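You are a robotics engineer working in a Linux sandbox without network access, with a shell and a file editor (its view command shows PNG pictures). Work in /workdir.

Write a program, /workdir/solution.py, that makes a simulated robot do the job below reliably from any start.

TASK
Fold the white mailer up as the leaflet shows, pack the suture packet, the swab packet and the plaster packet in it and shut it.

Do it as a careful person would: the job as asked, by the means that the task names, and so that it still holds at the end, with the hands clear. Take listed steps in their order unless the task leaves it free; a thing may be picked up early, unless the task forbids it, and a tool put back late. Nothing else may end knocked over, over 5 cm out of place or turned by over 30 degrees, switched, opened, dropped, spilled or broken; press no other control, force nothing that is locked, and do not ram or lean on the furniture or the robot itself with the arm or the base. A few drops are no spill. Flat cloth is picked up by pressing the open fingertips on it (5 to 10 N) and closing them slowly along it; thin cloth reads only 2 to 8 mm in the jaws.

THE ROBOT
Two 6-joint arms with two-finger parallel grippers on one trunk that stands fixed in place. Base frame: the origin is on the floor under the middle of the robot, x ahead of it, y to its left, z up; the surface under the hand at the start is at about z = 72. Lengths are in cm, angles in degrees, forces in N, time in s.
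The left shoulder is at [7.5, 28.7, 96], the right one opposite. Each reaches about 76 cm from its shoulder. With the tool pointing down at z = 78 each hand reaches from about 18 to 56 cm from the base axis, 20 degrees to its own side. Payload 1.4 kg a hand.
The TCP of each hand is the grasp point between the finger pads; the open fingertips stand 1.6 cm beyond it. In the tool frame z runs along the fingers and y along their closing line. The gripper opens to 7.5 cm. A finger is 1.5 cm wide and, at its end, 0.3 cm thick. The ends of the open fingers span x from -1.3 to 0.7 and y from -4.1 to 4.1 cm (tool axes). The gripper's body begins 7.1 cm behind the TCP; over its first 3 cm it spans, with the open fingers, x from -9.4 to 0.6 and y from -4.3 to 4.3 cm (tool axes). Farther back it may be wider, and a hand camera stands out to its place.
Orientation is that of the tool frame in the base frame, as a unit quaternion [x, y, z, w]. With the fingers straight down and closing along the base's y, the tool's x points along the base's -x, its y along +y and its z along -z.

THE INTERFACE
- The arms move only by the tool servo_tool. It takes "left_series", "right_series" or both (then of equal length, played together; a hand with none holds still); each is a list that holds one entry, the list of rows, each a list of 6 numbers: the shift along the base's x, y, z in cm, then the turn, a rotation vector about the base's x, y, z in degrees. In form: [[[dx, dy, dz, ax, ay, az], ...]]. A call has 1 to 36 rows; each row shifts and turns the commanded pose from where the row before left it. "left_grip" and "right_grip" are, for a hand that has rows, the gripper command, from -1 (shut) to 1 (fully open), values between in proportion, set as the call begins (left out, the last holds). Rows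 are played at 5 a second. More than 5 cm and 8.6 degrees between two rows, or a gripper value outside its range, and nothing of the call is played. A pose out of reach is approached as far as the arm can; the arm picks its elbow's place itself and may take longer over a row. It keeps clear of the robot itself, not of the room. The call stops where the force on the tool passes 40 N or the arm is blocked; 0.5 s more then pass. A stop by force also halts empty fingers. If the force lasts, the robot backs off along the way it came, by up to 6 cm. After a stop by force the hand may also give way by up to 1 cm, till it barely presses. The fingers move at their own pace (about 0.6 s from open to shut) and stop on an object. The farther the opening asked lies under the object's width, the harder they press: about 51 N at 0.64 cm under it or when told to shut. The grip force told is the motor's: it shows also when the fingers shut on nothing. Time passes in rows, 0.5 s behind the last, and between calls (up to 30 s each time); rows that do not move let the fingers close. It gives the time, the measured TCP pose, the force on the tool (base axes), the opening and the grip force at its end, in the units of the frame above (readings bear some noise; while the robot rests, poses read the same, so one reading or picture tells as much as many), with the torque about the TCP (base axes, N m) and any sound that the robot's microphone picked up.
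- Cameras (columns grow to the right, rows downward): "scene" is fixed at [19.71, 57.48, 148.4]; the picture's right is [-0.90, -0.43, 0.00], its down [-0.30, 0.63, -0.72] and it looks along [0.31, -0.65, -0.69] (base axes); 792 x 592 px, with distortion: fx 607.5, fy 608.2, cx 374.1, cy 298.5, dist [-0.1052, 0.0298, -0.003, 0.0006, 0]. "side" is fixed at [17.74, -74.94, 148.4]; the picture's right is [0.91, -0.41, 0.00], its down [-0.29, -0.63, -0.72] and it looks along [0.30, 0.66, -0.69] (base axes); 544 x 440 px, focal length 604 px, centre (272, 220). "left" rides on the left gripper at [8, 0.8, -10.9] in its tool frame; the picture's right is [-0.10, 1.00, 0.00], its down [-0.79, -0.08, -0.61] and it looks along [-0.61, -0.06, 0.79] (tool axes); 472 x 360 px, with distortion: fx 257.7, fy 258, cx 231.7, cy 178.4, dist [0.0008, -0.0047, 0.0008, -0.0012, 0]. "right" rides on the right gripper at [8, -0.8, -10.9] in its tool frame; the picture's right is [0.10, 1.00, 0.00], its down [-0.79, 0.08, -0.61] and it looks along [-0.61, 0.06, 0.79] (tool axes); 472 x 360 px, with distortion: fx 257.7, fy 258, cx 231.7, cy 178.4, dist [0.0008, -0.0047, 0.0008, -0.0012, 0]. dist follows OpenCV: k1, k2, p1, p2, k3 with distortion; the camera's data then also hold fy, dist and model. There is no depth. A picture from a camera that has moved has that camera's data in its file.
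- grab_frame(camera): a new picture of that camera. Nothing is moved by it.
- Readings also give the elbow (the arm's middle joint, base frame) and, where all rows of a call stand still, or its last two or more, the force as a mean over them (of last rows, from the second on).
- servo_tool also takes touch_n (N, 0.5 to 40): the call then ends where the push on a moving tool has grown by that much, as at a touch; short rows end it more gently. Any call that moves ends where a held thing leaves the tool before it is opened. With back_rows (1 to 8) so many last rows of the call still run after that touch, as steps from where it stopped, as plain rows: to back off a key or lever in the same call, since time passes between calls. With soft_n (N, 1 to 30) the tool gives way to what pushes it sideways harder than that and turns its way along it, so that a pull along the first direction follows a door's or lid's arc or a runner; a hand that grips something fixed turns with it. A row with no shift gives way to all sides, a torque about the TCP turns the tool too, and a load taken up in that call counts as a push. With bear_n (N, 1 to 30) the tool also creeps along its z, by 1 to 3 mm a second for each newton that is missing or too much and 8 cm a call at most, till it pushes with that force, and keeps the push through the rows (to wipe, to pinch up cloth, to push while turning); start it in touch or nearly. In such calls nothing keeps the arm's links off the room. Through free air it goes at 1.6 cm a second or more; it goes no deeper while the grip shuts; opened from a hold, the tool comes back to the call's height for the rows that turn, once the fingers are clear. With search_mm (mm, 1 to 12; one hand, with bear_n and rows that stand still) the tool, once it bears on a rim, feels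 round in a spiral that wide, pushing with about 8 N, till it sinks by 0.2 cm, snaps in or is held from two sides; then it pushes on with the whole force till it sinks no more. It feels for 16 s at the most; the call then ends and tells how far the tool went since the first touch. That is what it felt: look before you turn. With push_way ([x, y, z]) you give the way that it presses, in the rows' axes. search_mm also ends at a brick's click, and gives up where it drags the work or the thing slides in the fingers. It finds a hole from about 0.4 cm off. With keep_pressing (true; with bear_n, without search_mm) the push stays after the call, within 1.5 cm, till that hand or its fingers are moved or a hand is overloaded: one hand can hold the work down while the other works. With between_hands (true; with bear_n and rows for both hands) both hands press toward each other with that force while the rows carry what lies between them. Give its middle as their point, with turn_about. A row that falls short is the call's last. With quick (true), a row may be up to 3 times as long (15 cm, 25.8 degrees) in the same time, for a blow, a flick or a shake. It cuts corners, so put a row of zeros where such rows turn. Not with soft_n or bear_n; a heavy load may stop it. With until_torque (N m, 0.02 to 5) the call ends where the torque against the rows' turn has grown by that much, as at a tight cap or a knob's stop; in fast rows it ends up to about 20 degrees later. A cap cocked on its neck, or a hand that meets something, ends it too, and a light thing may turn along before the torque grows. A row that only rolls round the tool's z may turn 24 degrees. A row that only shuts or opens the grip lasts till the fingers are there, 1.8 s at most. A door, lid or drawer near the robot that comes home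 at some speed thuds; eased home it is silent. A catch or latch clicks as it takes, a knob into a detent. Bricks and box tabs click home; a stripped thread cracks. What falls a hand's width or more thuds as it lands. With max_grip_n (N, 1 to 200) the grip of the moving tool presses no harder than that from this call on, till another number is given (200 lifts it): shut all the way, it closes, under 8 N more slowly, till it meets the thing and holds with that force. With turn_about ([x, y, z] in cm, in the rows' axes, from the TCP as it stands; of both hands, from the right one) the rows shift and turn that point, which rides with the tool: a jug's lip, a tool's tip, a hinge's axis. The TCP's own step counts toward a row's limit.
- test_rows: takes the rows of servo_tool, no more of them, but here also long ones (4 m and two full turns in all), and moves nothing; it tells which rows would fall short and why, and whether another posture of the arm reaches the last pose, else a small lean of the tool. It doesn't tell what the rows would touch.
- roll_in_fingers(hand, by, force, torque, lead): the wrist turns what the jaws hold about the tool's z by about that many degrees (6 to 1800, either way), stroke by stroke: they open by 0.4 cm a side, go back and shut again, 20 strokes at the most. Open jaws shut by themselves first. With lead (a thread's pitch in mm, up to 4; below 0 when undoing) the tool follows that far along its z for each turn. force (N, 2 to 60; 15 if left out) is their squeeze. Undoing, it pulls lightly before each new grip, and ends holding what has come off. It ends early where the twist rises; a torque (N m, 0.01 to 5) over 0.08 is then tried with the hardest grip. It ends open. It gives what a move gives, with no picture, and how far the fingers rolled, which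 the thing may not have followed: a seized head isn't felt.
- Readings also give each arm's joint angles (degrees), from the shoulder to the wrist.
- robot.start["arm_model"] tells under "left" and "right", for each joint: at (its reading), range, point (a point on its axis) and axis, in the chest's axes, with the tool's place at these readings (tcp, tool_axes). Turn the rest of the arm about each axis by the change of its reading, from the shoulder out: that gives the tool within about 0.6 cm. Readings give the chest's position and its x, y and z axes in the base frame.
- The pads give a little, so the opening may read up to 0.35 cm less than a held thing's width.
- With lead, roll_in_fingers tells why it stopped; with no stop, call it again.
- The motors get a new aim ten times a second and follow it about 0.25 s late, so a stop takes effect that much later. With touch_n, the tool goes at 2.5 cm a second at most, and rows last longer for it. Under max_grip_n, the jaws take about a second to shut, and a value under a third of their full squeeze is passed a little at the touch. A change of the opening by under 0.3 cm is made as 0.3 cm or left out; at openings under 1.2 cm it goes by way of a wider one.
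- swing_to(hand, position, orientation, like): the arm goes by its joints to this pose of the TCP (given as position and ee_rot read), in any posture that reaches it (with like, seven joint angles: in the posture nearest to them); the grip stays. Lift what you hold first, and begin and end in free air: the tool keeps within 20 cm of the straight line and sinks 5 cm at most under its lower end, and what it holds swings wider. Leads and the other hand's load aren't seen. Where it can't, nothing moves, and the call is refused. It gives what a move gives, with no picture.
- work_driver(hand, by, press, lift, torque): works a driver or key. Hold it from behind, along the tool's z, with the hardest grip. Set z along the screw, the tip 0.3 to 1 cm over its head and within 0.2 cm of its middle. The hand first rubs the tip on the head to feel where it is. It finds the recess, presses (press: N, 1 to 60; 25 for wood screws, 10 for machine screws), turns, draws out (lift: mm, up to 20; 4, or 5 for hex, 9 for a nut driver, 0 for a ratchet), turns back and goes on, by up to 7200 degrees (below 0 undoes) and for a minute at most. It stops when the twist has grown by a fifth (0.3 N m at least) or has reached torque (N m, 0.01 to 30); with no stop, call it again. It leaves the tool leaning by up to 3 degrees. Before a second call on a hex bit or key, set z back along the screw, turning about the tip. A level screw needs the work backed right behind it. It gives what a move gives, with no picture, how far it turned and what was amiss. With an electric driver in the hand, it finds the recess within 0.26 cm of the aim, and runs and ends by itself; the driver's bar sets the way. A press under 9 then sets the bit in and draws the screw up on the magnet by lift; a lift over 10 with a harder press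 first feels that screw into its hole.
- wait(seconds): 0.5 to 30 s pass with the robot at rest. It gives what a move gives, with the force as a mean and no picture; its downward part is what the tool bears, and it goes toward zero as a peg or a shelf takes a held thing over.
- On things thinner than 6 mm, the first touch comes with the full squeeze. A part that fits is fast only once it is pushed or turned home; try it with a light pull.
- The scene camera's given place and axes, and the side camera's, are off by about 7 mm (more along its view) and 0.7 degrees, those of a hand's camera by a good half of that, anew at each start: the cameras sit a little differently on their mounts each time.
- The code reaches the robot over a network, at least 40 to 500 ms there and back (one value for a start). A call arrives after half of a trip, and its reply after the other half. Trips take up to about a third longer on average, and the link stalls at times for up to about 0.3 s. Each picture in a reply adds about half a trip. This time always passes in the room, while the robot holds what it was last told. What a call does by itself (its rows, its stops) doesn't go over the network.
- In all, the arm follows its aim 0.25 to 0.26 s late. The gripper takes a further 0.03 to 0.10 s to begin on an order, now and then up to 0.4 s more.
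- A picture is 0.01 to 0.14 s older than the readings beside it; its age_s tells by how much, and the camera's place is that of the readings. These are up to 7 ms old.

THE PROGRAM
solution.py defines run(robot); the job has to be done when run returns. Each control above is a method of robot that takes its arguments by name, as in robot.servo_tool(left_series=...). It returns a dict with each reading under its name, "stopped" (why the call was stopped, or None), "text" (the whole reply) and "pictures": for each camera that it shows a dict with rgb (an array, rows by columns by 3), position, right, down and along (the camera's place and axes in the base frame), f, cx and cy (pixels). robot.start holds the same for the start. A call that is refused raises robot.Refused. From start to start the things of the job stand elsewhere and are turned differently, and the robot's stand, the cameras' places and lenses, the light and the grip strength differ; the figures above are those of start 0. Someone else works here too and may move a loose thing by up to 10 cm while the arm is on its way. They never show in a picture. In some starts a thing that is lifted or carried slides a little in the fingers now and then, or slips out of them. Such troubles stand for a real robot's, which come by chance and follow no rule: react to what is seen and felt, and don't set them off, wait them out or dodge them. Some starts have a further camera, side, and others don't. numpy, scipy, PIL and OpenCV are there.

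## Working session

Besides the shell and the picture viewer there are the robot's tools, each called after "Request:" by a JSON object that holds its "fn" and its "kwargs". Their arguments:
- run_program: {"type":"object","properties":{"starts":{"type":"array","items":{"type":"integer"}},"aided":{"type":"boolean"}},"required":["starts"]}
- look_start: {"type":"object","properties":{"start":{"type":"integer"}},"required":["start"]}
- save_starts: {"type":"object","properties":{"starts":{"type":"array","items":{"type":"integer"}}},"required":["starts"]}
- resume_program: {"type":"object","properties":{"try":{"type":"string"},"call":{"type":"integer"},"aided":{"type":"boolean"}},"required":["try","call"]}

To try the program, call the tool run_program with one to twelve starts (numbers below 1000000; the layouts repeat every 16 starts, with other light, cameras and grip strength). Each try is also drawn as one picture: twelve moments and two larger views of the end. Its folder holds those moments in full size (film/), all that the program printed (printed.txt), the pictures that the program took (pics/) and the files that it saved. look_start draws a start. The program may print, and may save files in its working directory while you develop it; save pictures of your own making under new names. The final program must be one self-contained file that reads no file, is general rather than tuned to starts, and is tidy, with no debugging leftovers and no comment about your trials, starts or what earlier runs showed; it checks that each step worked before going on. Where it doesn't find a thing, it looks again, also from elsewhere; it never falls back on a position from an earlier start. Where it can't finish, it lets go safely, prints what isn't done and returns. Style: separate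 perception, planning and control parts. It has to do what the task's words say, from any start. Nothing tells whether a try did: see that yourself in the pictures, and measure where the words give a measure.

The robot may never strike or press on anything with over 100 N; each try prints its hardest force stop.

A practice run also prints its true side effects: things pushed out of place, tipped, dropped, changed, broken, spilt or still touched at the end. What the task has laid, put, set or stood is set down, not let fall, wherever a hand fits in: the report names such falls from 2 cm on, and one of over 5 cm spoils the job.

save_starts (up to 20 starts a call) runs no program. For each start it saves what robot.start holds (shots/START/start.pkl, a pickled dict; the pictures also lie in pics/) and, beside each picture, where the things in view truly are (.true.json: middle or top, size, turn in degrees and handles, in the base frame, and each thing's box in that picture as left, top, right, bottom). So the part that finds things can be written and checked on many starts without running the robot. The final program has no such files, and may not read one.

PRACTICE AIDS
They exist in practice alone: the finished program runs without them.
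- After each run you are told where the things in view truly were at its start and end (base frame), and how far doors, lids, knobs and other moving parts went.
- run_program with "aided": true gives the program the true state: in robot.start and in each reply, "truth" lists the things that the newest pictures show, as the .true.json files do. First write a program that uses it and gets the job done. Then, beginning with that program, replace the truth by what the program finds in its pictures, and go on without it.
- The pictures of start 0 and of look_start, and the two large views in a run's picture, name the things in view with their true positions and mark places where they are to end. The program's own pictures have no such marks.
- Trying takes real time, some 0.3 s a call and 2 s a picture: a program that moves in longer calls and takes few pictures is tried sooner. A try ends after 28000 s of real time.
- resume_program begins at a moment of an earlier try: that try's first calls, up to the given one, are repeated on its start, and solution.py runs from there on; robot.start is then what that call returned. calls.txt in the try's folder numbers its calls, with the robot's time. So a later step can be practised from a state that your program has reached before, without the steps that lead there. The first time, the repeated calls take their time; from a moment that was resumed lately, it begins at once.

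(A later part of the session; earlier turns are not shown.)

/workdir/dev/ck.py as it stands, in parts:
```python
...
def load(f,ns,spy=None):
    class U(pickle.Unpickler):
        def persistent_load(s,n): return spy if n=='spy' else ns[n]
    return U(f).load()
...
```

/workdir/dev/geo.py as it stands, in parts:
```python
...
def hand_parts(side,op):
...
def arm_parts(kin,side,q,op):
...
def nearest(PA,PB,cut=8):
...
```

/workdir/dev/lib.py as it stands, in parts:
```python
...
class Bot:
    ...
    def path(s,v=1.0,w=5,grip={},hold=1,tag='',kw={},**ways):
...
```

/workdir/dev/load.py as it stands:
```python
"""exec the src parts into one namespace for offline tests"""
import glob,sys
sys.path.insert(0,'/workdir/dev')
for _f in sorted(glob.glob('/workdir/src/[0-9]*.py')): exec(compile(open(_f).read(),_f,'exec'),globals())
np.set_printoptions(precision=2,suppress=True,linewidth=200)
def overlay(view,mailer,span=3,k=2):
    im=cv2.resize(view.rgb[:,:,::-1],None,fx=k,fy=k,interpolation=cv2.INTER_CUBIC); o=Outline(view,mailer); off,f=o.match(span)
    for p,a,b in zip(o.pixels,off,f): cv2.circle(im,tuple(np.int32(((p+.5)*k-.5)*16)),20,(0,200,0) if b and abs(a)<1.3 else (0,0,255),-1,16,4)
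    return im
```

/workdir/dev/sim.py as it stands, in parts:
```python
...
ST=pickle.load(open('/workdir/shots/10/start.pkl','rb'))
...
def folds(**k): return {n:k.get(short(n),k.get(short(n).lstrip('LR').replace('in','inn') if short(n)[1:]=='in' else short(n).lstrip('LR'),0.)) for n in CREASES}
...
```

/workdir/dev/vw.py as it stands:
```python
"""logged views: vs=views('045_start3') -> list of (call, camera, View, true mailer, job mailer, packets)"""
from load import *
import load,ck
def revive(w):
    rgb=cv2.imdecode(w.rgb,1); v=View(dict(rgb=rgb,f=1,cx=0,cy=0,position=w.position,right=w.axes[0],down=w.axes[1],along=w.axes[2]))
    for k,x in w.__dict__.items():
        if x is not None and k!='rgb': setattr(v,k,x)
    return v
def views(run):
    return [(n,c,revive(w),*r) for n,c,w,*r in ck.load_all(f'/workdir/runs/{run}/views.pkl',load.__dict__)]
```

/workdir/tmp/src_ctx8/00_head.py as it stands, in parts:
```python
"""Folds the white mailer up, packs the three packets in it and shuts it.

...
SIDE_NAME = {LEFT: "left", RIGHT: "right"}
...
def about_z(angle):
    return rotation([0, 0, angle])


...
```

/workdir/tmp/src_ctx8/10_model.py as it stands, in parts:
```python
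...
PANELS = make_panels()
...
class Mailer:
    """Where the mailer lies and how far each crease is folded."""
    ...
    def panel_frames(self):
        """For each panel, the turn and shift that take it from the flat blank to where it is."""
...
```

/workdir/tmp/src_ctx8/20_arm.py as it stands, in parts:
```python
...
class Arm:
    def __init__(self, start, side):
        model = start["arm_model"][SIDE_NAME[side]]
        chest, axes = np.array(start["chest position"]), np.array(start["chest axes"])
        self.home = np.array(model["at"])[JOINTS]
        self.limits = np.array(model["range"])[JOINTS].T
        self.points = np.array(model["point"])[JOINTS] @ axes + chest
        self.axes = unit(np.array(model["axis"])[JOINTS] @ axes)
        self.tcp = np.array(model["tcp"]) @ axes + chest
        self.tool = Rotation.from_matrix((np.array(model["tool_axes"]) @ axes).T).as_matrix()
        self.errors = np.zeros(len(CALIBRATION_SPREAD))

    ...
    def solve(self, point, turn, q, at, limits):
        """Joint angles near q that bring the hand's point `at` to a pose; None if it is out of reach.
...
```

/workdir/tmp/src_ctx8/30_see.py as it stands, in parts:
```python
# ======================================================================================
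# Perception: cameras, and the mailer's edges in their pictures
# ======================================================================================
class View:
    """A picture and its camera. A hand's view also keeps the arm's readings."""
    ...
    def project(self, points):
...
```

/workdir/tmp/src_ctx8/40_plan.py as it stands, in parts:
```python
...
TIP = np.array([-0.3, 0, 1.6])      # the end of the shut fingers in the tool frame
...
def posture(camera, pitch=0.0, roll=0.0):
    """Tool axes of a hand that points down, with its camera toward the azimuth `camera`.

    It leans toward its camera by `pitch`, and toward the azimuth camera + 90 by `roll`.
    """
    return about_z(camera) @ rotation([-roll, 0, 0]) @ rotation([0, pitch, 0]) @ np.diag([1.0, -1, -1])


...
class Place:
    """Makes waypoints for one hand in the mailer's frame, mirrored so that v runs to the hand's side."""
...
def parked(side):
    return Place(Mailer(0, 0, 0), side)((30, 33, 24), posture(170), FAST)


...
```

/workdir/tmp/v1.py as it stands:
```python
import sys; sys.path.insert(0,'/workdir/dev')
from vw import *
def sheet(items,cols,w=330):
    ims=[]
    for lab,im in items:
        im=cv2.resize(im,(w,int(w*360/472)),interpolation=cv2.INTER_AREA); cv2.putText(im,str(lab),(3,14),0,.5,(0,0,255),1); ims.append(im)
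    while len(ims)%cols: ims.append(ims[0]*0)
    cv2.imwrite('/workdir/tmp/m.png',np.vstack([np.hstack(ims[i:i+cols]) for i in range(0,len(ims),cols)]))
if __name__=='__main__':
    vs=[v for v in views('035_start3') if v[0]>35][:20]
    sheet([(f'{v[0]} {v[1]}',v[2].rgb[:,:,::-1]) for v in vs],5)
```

View /workdir/tmp/m.png

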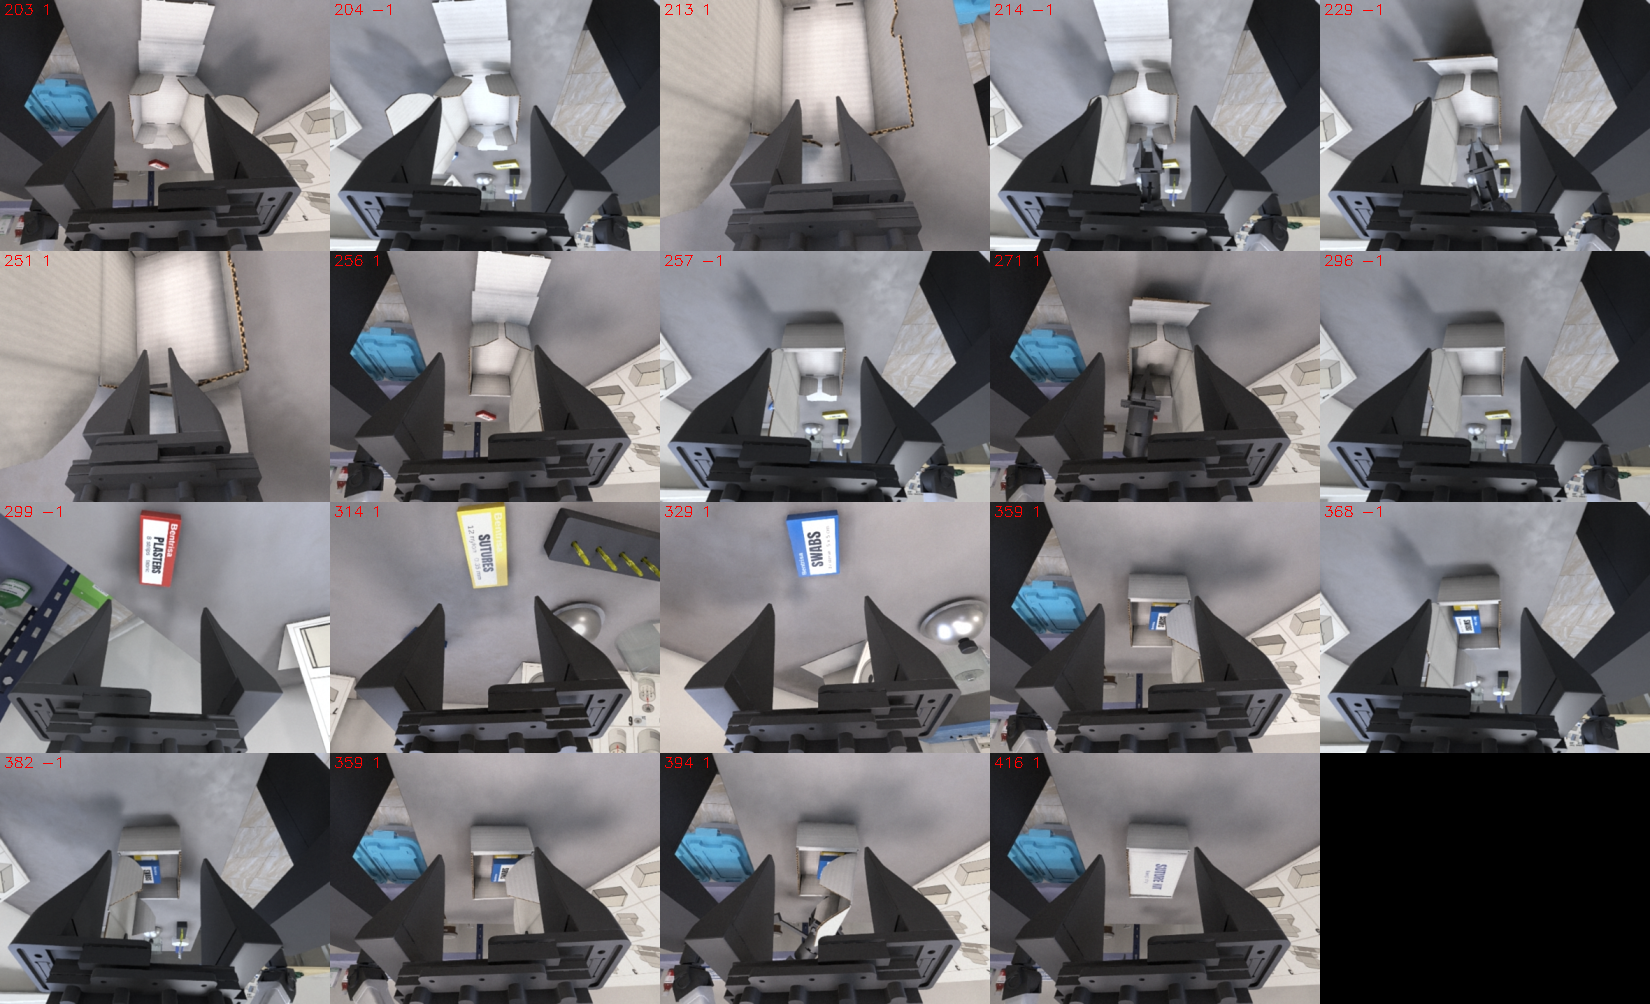

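```bash
cd /workdir
ls shots/0 shots/0/pics; cat > tmp/top.py <<'EOF'
import sys,pickle,json,glob; sys.path.insert(0,'/workdir/dev')
from load import *
X0,X1,Y0,Y1=10,90,-62,62
def topview(view,k=3.3,z=72):
    xs=X1-np.arange(int((X1-X0)*k))/k; ys=Y1-np.arange(int((Y1-Y0)*k))/k
    P=np.dstack([*np.meshgrid(xs,ys,indexing='ij'),np.full((len(xs),len(ys)),z)]); px=view.project(P).astype(np.float32)
    return cv2.remap(view.rgb[:,:,::-1],px[...,0],px[...,1],cv2.INTER_LINEAR)
def pix(p,k=3.3): p=np.atleast_2d(p); return np.int32(np.c_[(Y1-p[:,1])*k,(X1-p[:,0])*k])
def truth(n):
    T={}
    for f in glob.glob(f'/workdir/shots/{n}/pics/*.true.json'):
        d=json.load(open(f)); d=d if isinstance(d,list) else d.get('things',d)
        for t in d: T[t['name']]=t
    return T
def start(n): return pickle.load(open(f'/workdir/shots/{n}/start.pkl','rb'))
def draw_blank(im,m,col,k=3.3):
    for n,(R,t) in m.panel_frames().items():
        o=PANELS[n].outline; cv2.polylines(im,[pix(np.c_[o,0*o[:,0]]@R.T+t,k)],True,col,1)
if __name__=='__main__':
    ims=[]
    for n in range(16):
        st=start(n); im=topview(View(st['pictures']['scene'])); T=truth(n); m=T['white mailer']
        draw_blank(im,Mailer(*m['centre'][:2],m['yaw']+90),(0,0,255)); draw_blank(im,Mailer(36,0,0),(0,160,0))
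        for k,t in T.items():
            if 'packet' in k: cv2.polylines(im,[pix(np.array([[1,1,0],[1,-1,0],[-1,-1,0],[-1,1,0]])*np.array(t['size'])/2@about_z(t['yaw']).T+t['centre'])],True,(255,0,0),2)
        cv2.putText(im,str(n),(3,18),0,.7,(0,0,255),2); ims.append(im)
    cv2.imwrite('/workdir/tmp/m.png',np.vstack([np.hstack(ims[i:i+4]) for i in range(0,16,4)]))
EOF
python3 tmp/top.py
```

```text
shots/0:
pics
start.pkl

shots/0/pics:
000_left.json
000_left.png
000_left.true.json
000_right.json
000_right.png
000_right.true.json
000_scene.json
000_scene.png
000_scene.true.json
000_side.json
000_side.png
000_side.true.json
```

View /workdir/tmp/m.png

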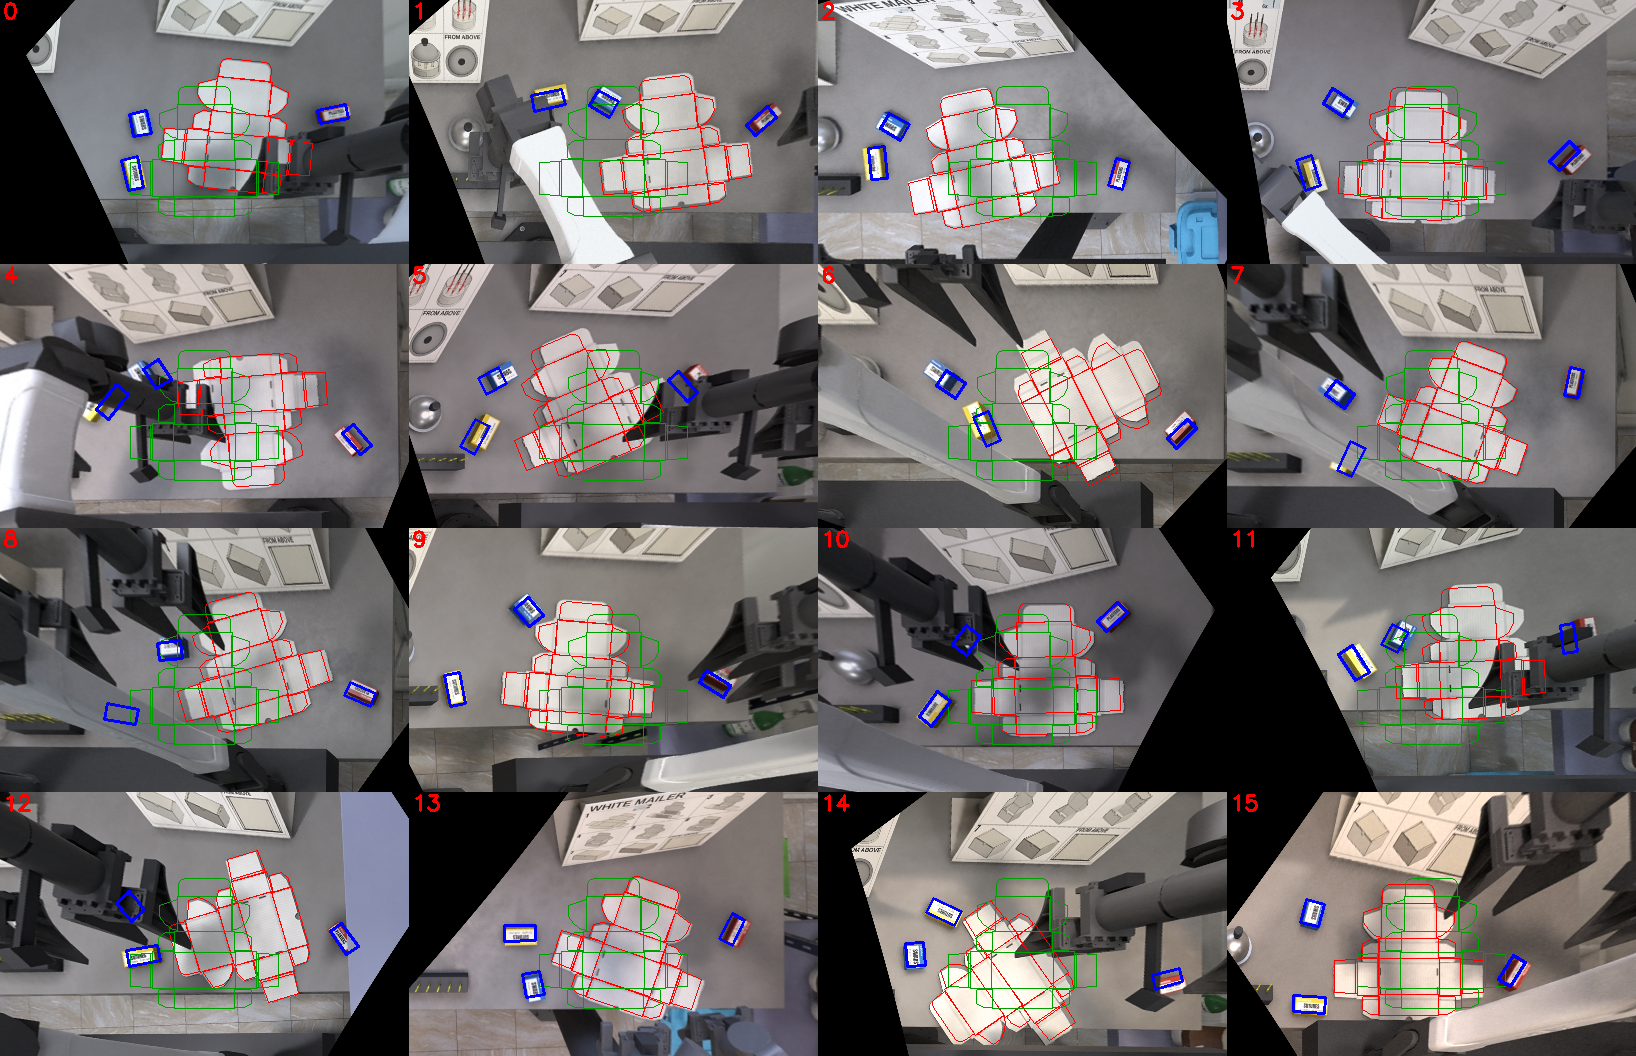

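```bash
cd /workdir && cat > tmp/pk.py <<'EOF'
from top import *
rows=[]; names=set()
for n in list(range(16)):
    st=start(n); T=truth(n); row=[]; names|={k for k in T if 'mailer' not in k}
    print(n,list(st['pictures']),np.round(st['pictures']['scene']['position']),st['pictures']['scene']['rgb'].shape[:2],'z%.1f'%T['white mailer']['centre'][2],*[f"{k[:4]} {np.array(T[k+' packet']['centre'])} {T[k+' packet']['size']} {T[k+' packet']['yaw']:.0f}" for k in('suture','swab','plaster') if k+' packet' in T])
    for k in('suture','swab','plaster'):
        best=np.zeros((80,130,3),np.uint8); bs=0
        for cam,p in st['pictures'].items():
            d=json.load(open(f'/workdir/shots/{n}/pics/000_{cam}.true.json')); d=d if isinstance(d,list) else d['things']
            for t in d:
                if t['name']==k+' packet':
                    v=View(p); g=np.dstack([*np.meshgrid(np.linspace(-8,8,130),np.linspace(5,-5,80)),np.full((80,130),.8)])@about_z(t['yaw']).T+t['centre']; px=v.project(g).astype(np.float32)
                    im=cv2.remap(v.rgb[:,:,::-1],px[...,0],px[...,1],cv2.INTER_CUBIC); s=np.median(im.mean(2))*(2 if cam in('scene','side') else 1)*(im.mean(2)>70).mean()**3*(im.mean(2)<200).mean()
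                    if s>bs: best,bs=im,s
        row.append(best)
    rows.append(np.hstack(row)); cv2.putText(rows[-1],str(n),(2,12),0,.45,(0,0,255),1)
cv2.imwrite('/workdir/tmp/m.png',np.vstack([np.hstack(rows[i:i+4]) for i in range(0,16,4)])); print(names)
EOF
cd tmp && python3 pk.py
```

```text
0 ['scene', 'right', 'left', 'side'] [ 20.  57. 148.] (592, 792) z72.1 sutu [37.3 21.8 72.8] [9.5, 4.8, 1.6] -168 swab [52.5 19.5 72.8] [7.0, 5.4, 1.6] -168 plas [ 55.4 -38.9  72.8] [8.5, 4.2, 1.6] -78
1 ['scene', 'right', 'left', 'side'] [ 21.  51. 159.] (592, 792) z72.1 sutu [59.6 19.8 72.8] [9.5, 4.8, 1.6] -78 swab [58.6  2.9 72.8] [7.0, 5.4, 1.6] 59 plas [ 53.3 -44.8  72.8] [8.5, 4.2, 1.6] -49
2 ['scene', 'right', 'left', 'side'] [ 75. -45. 160.] (592, 792) z72.1 sutu [40.5 43.8 72.8] [9.5, 4.8, 1.6] 6 swab [51.6 38.7 72.8] [7.0, 5.4, 1.6] -119 plas [ 37.2 -29.3  72.8] [8.5, 4.2, 1.6] -15
3 ['scene', 'right', 'left', 'side'] [ 32.  65. 167.] (592, 792) z72.1 sutu [37.5 37.2 72.8] [9.5, 4.8, 1.6] 17 swab [58.9 28.5 72.8] [7.0, 5.4, 1.6] -123 plas [ 42.7 -40.2  72.8] [8.5, 4.2, 1.6] -45
4 ['scene', 'right', 'left', 'side'] [ 21. -73. 159.] (592, 792) z72.1 sutu [48.2 27.9 72.8] [9.5, 4.8, 1.6] 141 swab [56.6 14.3 72.8] [7.0, 5.4, 1.6] -147 plas [ 36.8 -46.1  72.8] [8.5, 4.2, 1.6] -140
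5 ['scene', 'right', 'left', 'side'] [ 13. 111. 157.] (592, 792) z72.1 sutu [37.7 42.  72.8] [9.5, 4.8, 1.6] -28 swab [54.5 36.7 72.8] [7.0, 5.4, 1.6] -62 plas [ 52.9 -21.1  72.8] [8.5, 4.2, 1.6] -138
6 ['scene', 'right', 'left', 'side'] [-10. -71. 138.] (592, 792) z72.1 sutu [40.  10.7 72.8] [9.5, 4.8, 1.6] 24 swab [53.5 21.8 72.8] [7.0, 5.4, 1.6] -125 plas [ 38.5 -48.3  72.8] [8.5, 4.2, 1.6] 135
7 ['scene', 'right', 'left', 'side'] [ -8. -67. 140.] (592, 792) z72.1 sutu [30.8 24.3 72.8] [9.5, 4.8, 1.6] 155 swab [50.4 27.7 72.8] [7.0, 5.4, 1.6] 53 plas [ 54.  -43.2  72.8] [8.5, 4.2, 1.6] -11
8 ['scene', 'right', 'left', 'side'] [ -8. -72. 139.] (592, 792) z72.1 sutu [33.6 25.2 72.8] [9.5, 4.8, 1.6] -100 swab [52.8 10.4 72.8] [7.0, 5.4, 1.6] -84 plas [ 39.6 -47.2  72.8] [8.5, 4.2, 1.6] 67
9 ['scene', 'right', 'left', 'side'] [ -3. 113. 153.] (592, 792) z72.1 sutu [41.1 48.  72.8] [9.5, 4.8, 1.6] -169 swab [64.5 25.7 72.8] [7.0, 5.4, 1.6] 40 plas [ 42.7 -30.7  72.8] [8.5, 4.2, 1.6] -121
10 ['scene', 'right', 'left', 'side'] [ 11. -66. 134.] (592, 792) z72.1 sutu [35.2 26.6 72.8] [9.5, 4.8, 1.6] 143 swab [55.9 17.  72.8] [7.0, 5.4, 1.6] -37 plas [ 63.1 -27.2  72.8] [8.5, 4.2, 1.6] -47
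11 ['scene', 'right', 'left', 'side'] [ 24.  59. 136.] (592, 792) z72.1 sutu [49.  23.5 72.8] [9.5, 4.8, 1.6] 33 swab [56.5 11.1 72.8] [7.0, 5.4, 1.6] 153 plas [ 56.6 -41.6  72.8] [8.5, 4.2, 1.6] 8
12 ['scene', 'right', 'left', 'side'] [ 12. -73. 142.] (592, 792) z72.1 sutu [40.4 18.5 72.8] [9.5, 4.8, 1.6] -80 swab [55.3 22.5 72.8] [7.0, 5.4, 1.6] 41 plas [ 45.5 -42.3  72.8] [8.5, 4.2, 1.6] -144
13 ['scene', 'right', 'left', 'side'] [ 75.  39. 156.] (592, 792) z72.1 sutu [47.2 28.4 72.8] [9.5, 4.8, 1.6] 91 swab [31.7 24.3 72.8] [7.0, 5.4, 1.6] -169 plas [ 48.3 -36.   72.8] [8.5, 4.2, 1.6] 153
14 ['scene', 'right', 'left', 'side'] [ 28.  72. 139.] (592, 792) z72.1 sutu [53.6 23.8 72.8] [9.5, 4.8, 1.6] 65 swab [40.7 32.4 72.8] [7.0, 5.4, 1.6] -175 plas [ 33.4 -43.9  72.8] [8.5, 4.2, 1.6] -75
15 ['scene', 'right', 'left', 'side'] [ -6.  77. 137.] (592, 792) z72.1 sutu [25.6 37.1 72.8] [9.5, 4.8, 1.6] -93 swab [53.2 36.1 72.8] [7.0, 5.4, 1.6] 165 plas [ 35.8 -24.4  72.8] [8.5, 4.2, 1.6] 148
{'suture packet', 'swab packet', 'suture hank', 'domed lid', 'plaster packet', 'hank block'}
```

View /workdir/tmp/m.png

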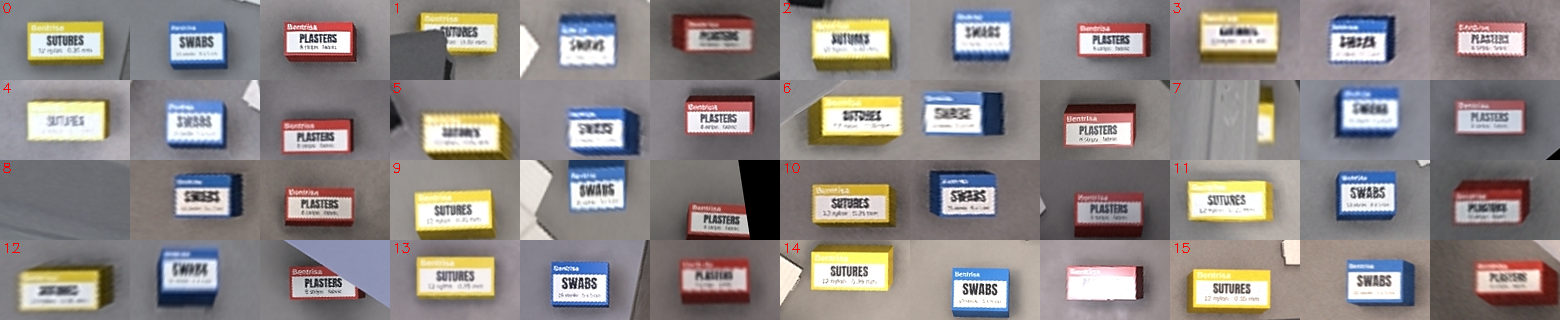

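```bash
cd /workdir && sed -n 1,26p dev/geo.py; cat > tmp/v3.py <<'EOF'
from v1 import *
import geo,pickle
items=[]
def sil(v,side,op):
    im=cv2.resize(v.rgb[:,:,::-1],None,fx=1,fy=1).copy(); p,R=v.read_pose; v.position,v.axes=v.read_position,v.read_axes
    for k,P in geo.hand_parts(SIDE_NAME[side],op).items():
        if k in('cam','bar'): continue
        cv2.polylines(im,[cv2.convexHull(np.int32(v.project(P@R.T+p)))],True,(0,255,0),1)
    return im
vs=views('044_start3')
for v in vs:
    if v[0] in(203,204): items.append((v[0],sil(v[2],v[1],7.5)))
    if v[0]==213: items.append((v[0],sil(v[2],v[1],3.2)))
for n in(2,5,9):
    st=pickle.load(open(f'/workdir/shots/{n}/start.pkl','rb')); v=View(st['pictures']['left']); v.read_pose=np.array(st['left_position']),Rotation.from_quat(st['left_ee_rot']).as_matrix()
    items.append((n,sil(v,1,st['left_opening']))); print(v.rgb.shape,v.lens[0],v.lens[1],v.read_pose[1].T@(v.position-v.read_pose[0]),v.axes[2]@v.read_pose[1])
sheet(items,3,472)
EOF
cd tmp; python3 v3.py
```

```text
from kin import *
import cv2
from scipy.spatial import ConvexHull
def boxv(x,y,z): return np.array([[a,b,c] for a in x for b in y for c in z],float)
def cyl(a,b,r,n=12):
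    a=np.array(a,float);b=np.array(b,float);d=unit(b-a);u=unit(np.cross(d,[.3,.5,.8]));v=np.cross(d,u)
    ring=np.array([r*(u*np.cos(t)+v*np.sin(t)) for t in np.arange(n)*2*np.pi/n]); return np.vstack([a+ring,b+ring])
def finger(sg,op):
    lev=[(1.6,-.85,.25,.24),(0,-2.2,.3,.6),(-2.7,-4.5,.45,1.5),(-5.2,-9.2,.6,2.35),(-7.1,-9.4,.6,2.35)]
    out=[]
    for a,b in zip(lev[:-1],lev[1:]):
        out.append(np.vstack([boxv(l[1:3],[sg*op/2,sg*(op/2+l[3])],[l[0]]) for l in (a,b)]))
    return out
def hand_parts(side,op):
    cy=.8 if side=='left' else -.8
    P={}
    for sg,n in((1,'fa'),(-1,'fb')):
        for i,v in enumerate(finger(sg,op)): P[f'{n}{i}']=v
    P['plate']=boxv([-9.4,.6],[-4.3,4.3],[-7.1,-8.6])
    P['motor']=cyl([-4.4,0,-8.6],[-4.4,0,-19.2],2.9)
    P['crank']=boxv([-9.2,-7],[-1.8,1.8],[-8.6,-12.3])
    P['bar']=boxv([-2,8.5],[cy-.6,cy+.6],[-11.5,-12.7])
    a=np.array([-.61,0,.79]);d=np.array([-.79,0,-.61])
    P['cam']=np.array([[8,cy,-10.9]+a*i+d*j+np.array([0,k,0]) for i in(0,-2.4) for j in(-1.3,1.3) for k in(-1.3,1.3)])
    return P
def arm_parts(kin,side,q,op):
(360, 472, 3) [257.7   0.  231.7] [  0.  258.  178.4] [  8.     0.97 -11.05] [-0.61 -0.06  0.79]
(360, 472, 3) [257.7   0.  231.7] [  0.  258.  178.4] [  7.92   0.87 -11.04] [-0.61 -0.06  0.79]
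(360, 472, 3) [257.7   0.  231.7] [  0.  258.  178.4] [  7.94   0.94 -11.08] [-0.61 -0.06  0.79]
```

View /workdir/tmp/m.png

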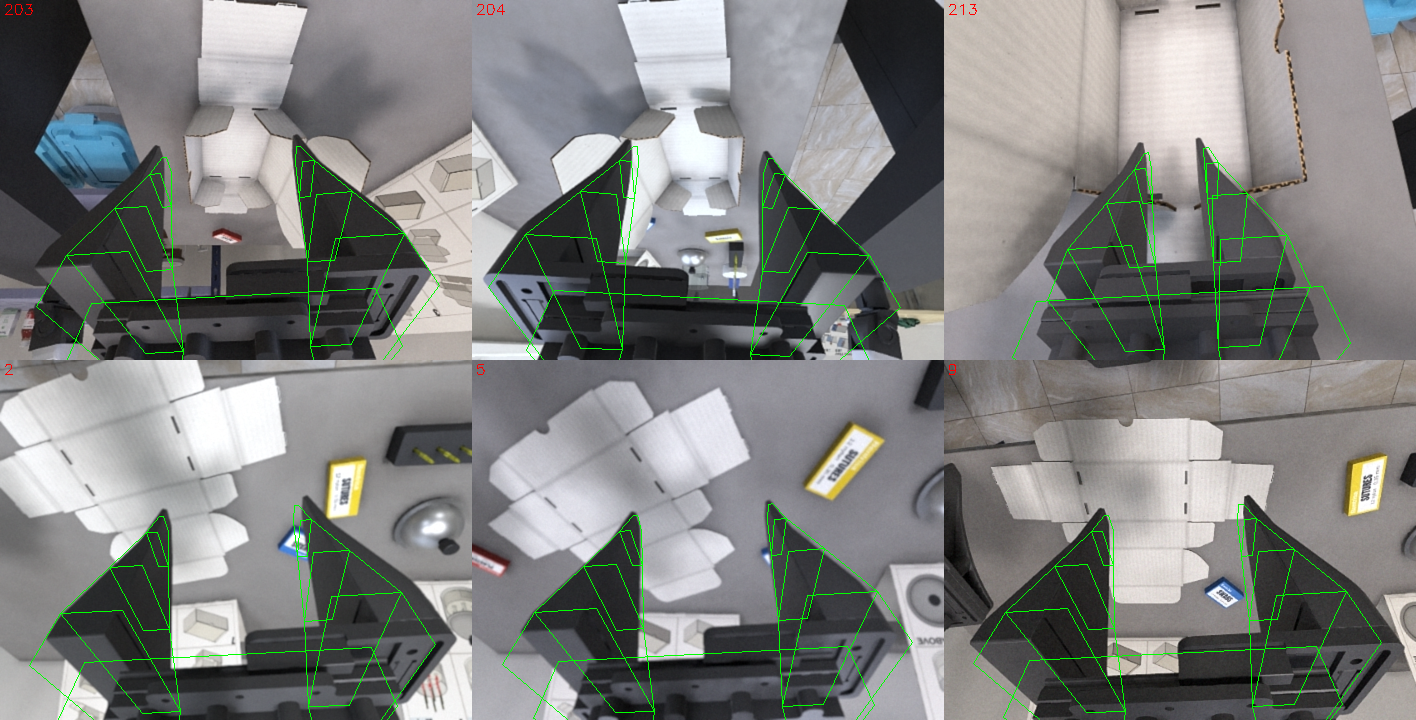

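```bash
cd /workdir && cat > tmp/v4.py <<'EOF'
import sys; sys.path.insert(0,'/workdir/dev')
from sim import *
from v1 import sheet
arm=Arm(ST,1); M=Mailer(42,0,0,folds(front=89,back=90,fe=90,be=90,inn=90,top=90,out=90,wing=93,tuck=50,lid=14))
def shot(pt,turn,M):
    w=Place(M,1)(pt,turn); q=arm.solve(w.point,w.turn,arm.solve(parked(1).point,parked(1).turn,arm.home,TIP,arm.limits),TIP,arm.limits)
    tcp=w.point-w.turn@TIP; ax=np.array([[-.1,1,0],[-.79,-.08,-.61],[-.61,-.06,.79]])@w.turn.T
    v=View(dict(rgb=np.full((360,472,3),120,np.uint8),f=258,cx=232,cy=178,position=tcp+w.turn@[8,.8,-10.9],right=ax[0],down=ax[1],along=ax[2])); im=v.rgb.copy()
    polys=[]
    for n,(R,t) in M.panel_frames().items():
        o=PANELS[n].outline; P=np.c_[o,0*o[:,0]+.15]@R.T+t; polys.append((-np.linalg.norm(P.mean(0)-v.position),n,P,R))
    for _,n,P,R in sorted(polys,key=lambda x:x[0]):
        c=int(170+70*abs(R[2,2])); cv2.fillConvexPoly(im,np.int32(v.project(P)),(c,c,c)); cv2.polylines(im,[np.int32(v.project(P))],True,(0,0,0))
    for k,P in geo.hand_parts('left',7.5).items():
        if k[0]=='f' or k=='plate': cv2.fillConvexPoly(im,cv2.convexHull(np.int32(v.project(P@w.turn.T+tcp))),(50,50,50))
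    g='--' if q is None else geo.nearest({k:x for k,x in geo.arm_parts(geo.KIN['left'],'left',q,7.5).items() if k!='upper'},{'beam':geo.BEAM},9)[0]
    return f'{pt} {None if q is None else np.round(q).astype(int)} {g:.0f}' if q is not None else f'{pt} unreach',im
C=[((-3,21,18),posture(100,20)),((0,23,21),posture(100,33)),((1,24,17),posture(103,42)),((3,24,24),posture(108,28)),((-6,24,19),posture(115,38)),
   ((10,19,19),posture(170,0,-50)),((8,21,17),posture(160,5,-55)),((-9,16,21),posture(135,35)),((-4,20,21),posture(135,25,-25)),((4,22,20),posture(140,18,-40))]
sheet([shot(*c,M) for c in C],5)
EOF
cd tmp; python3 v4.py
```

```text
(no output)
```

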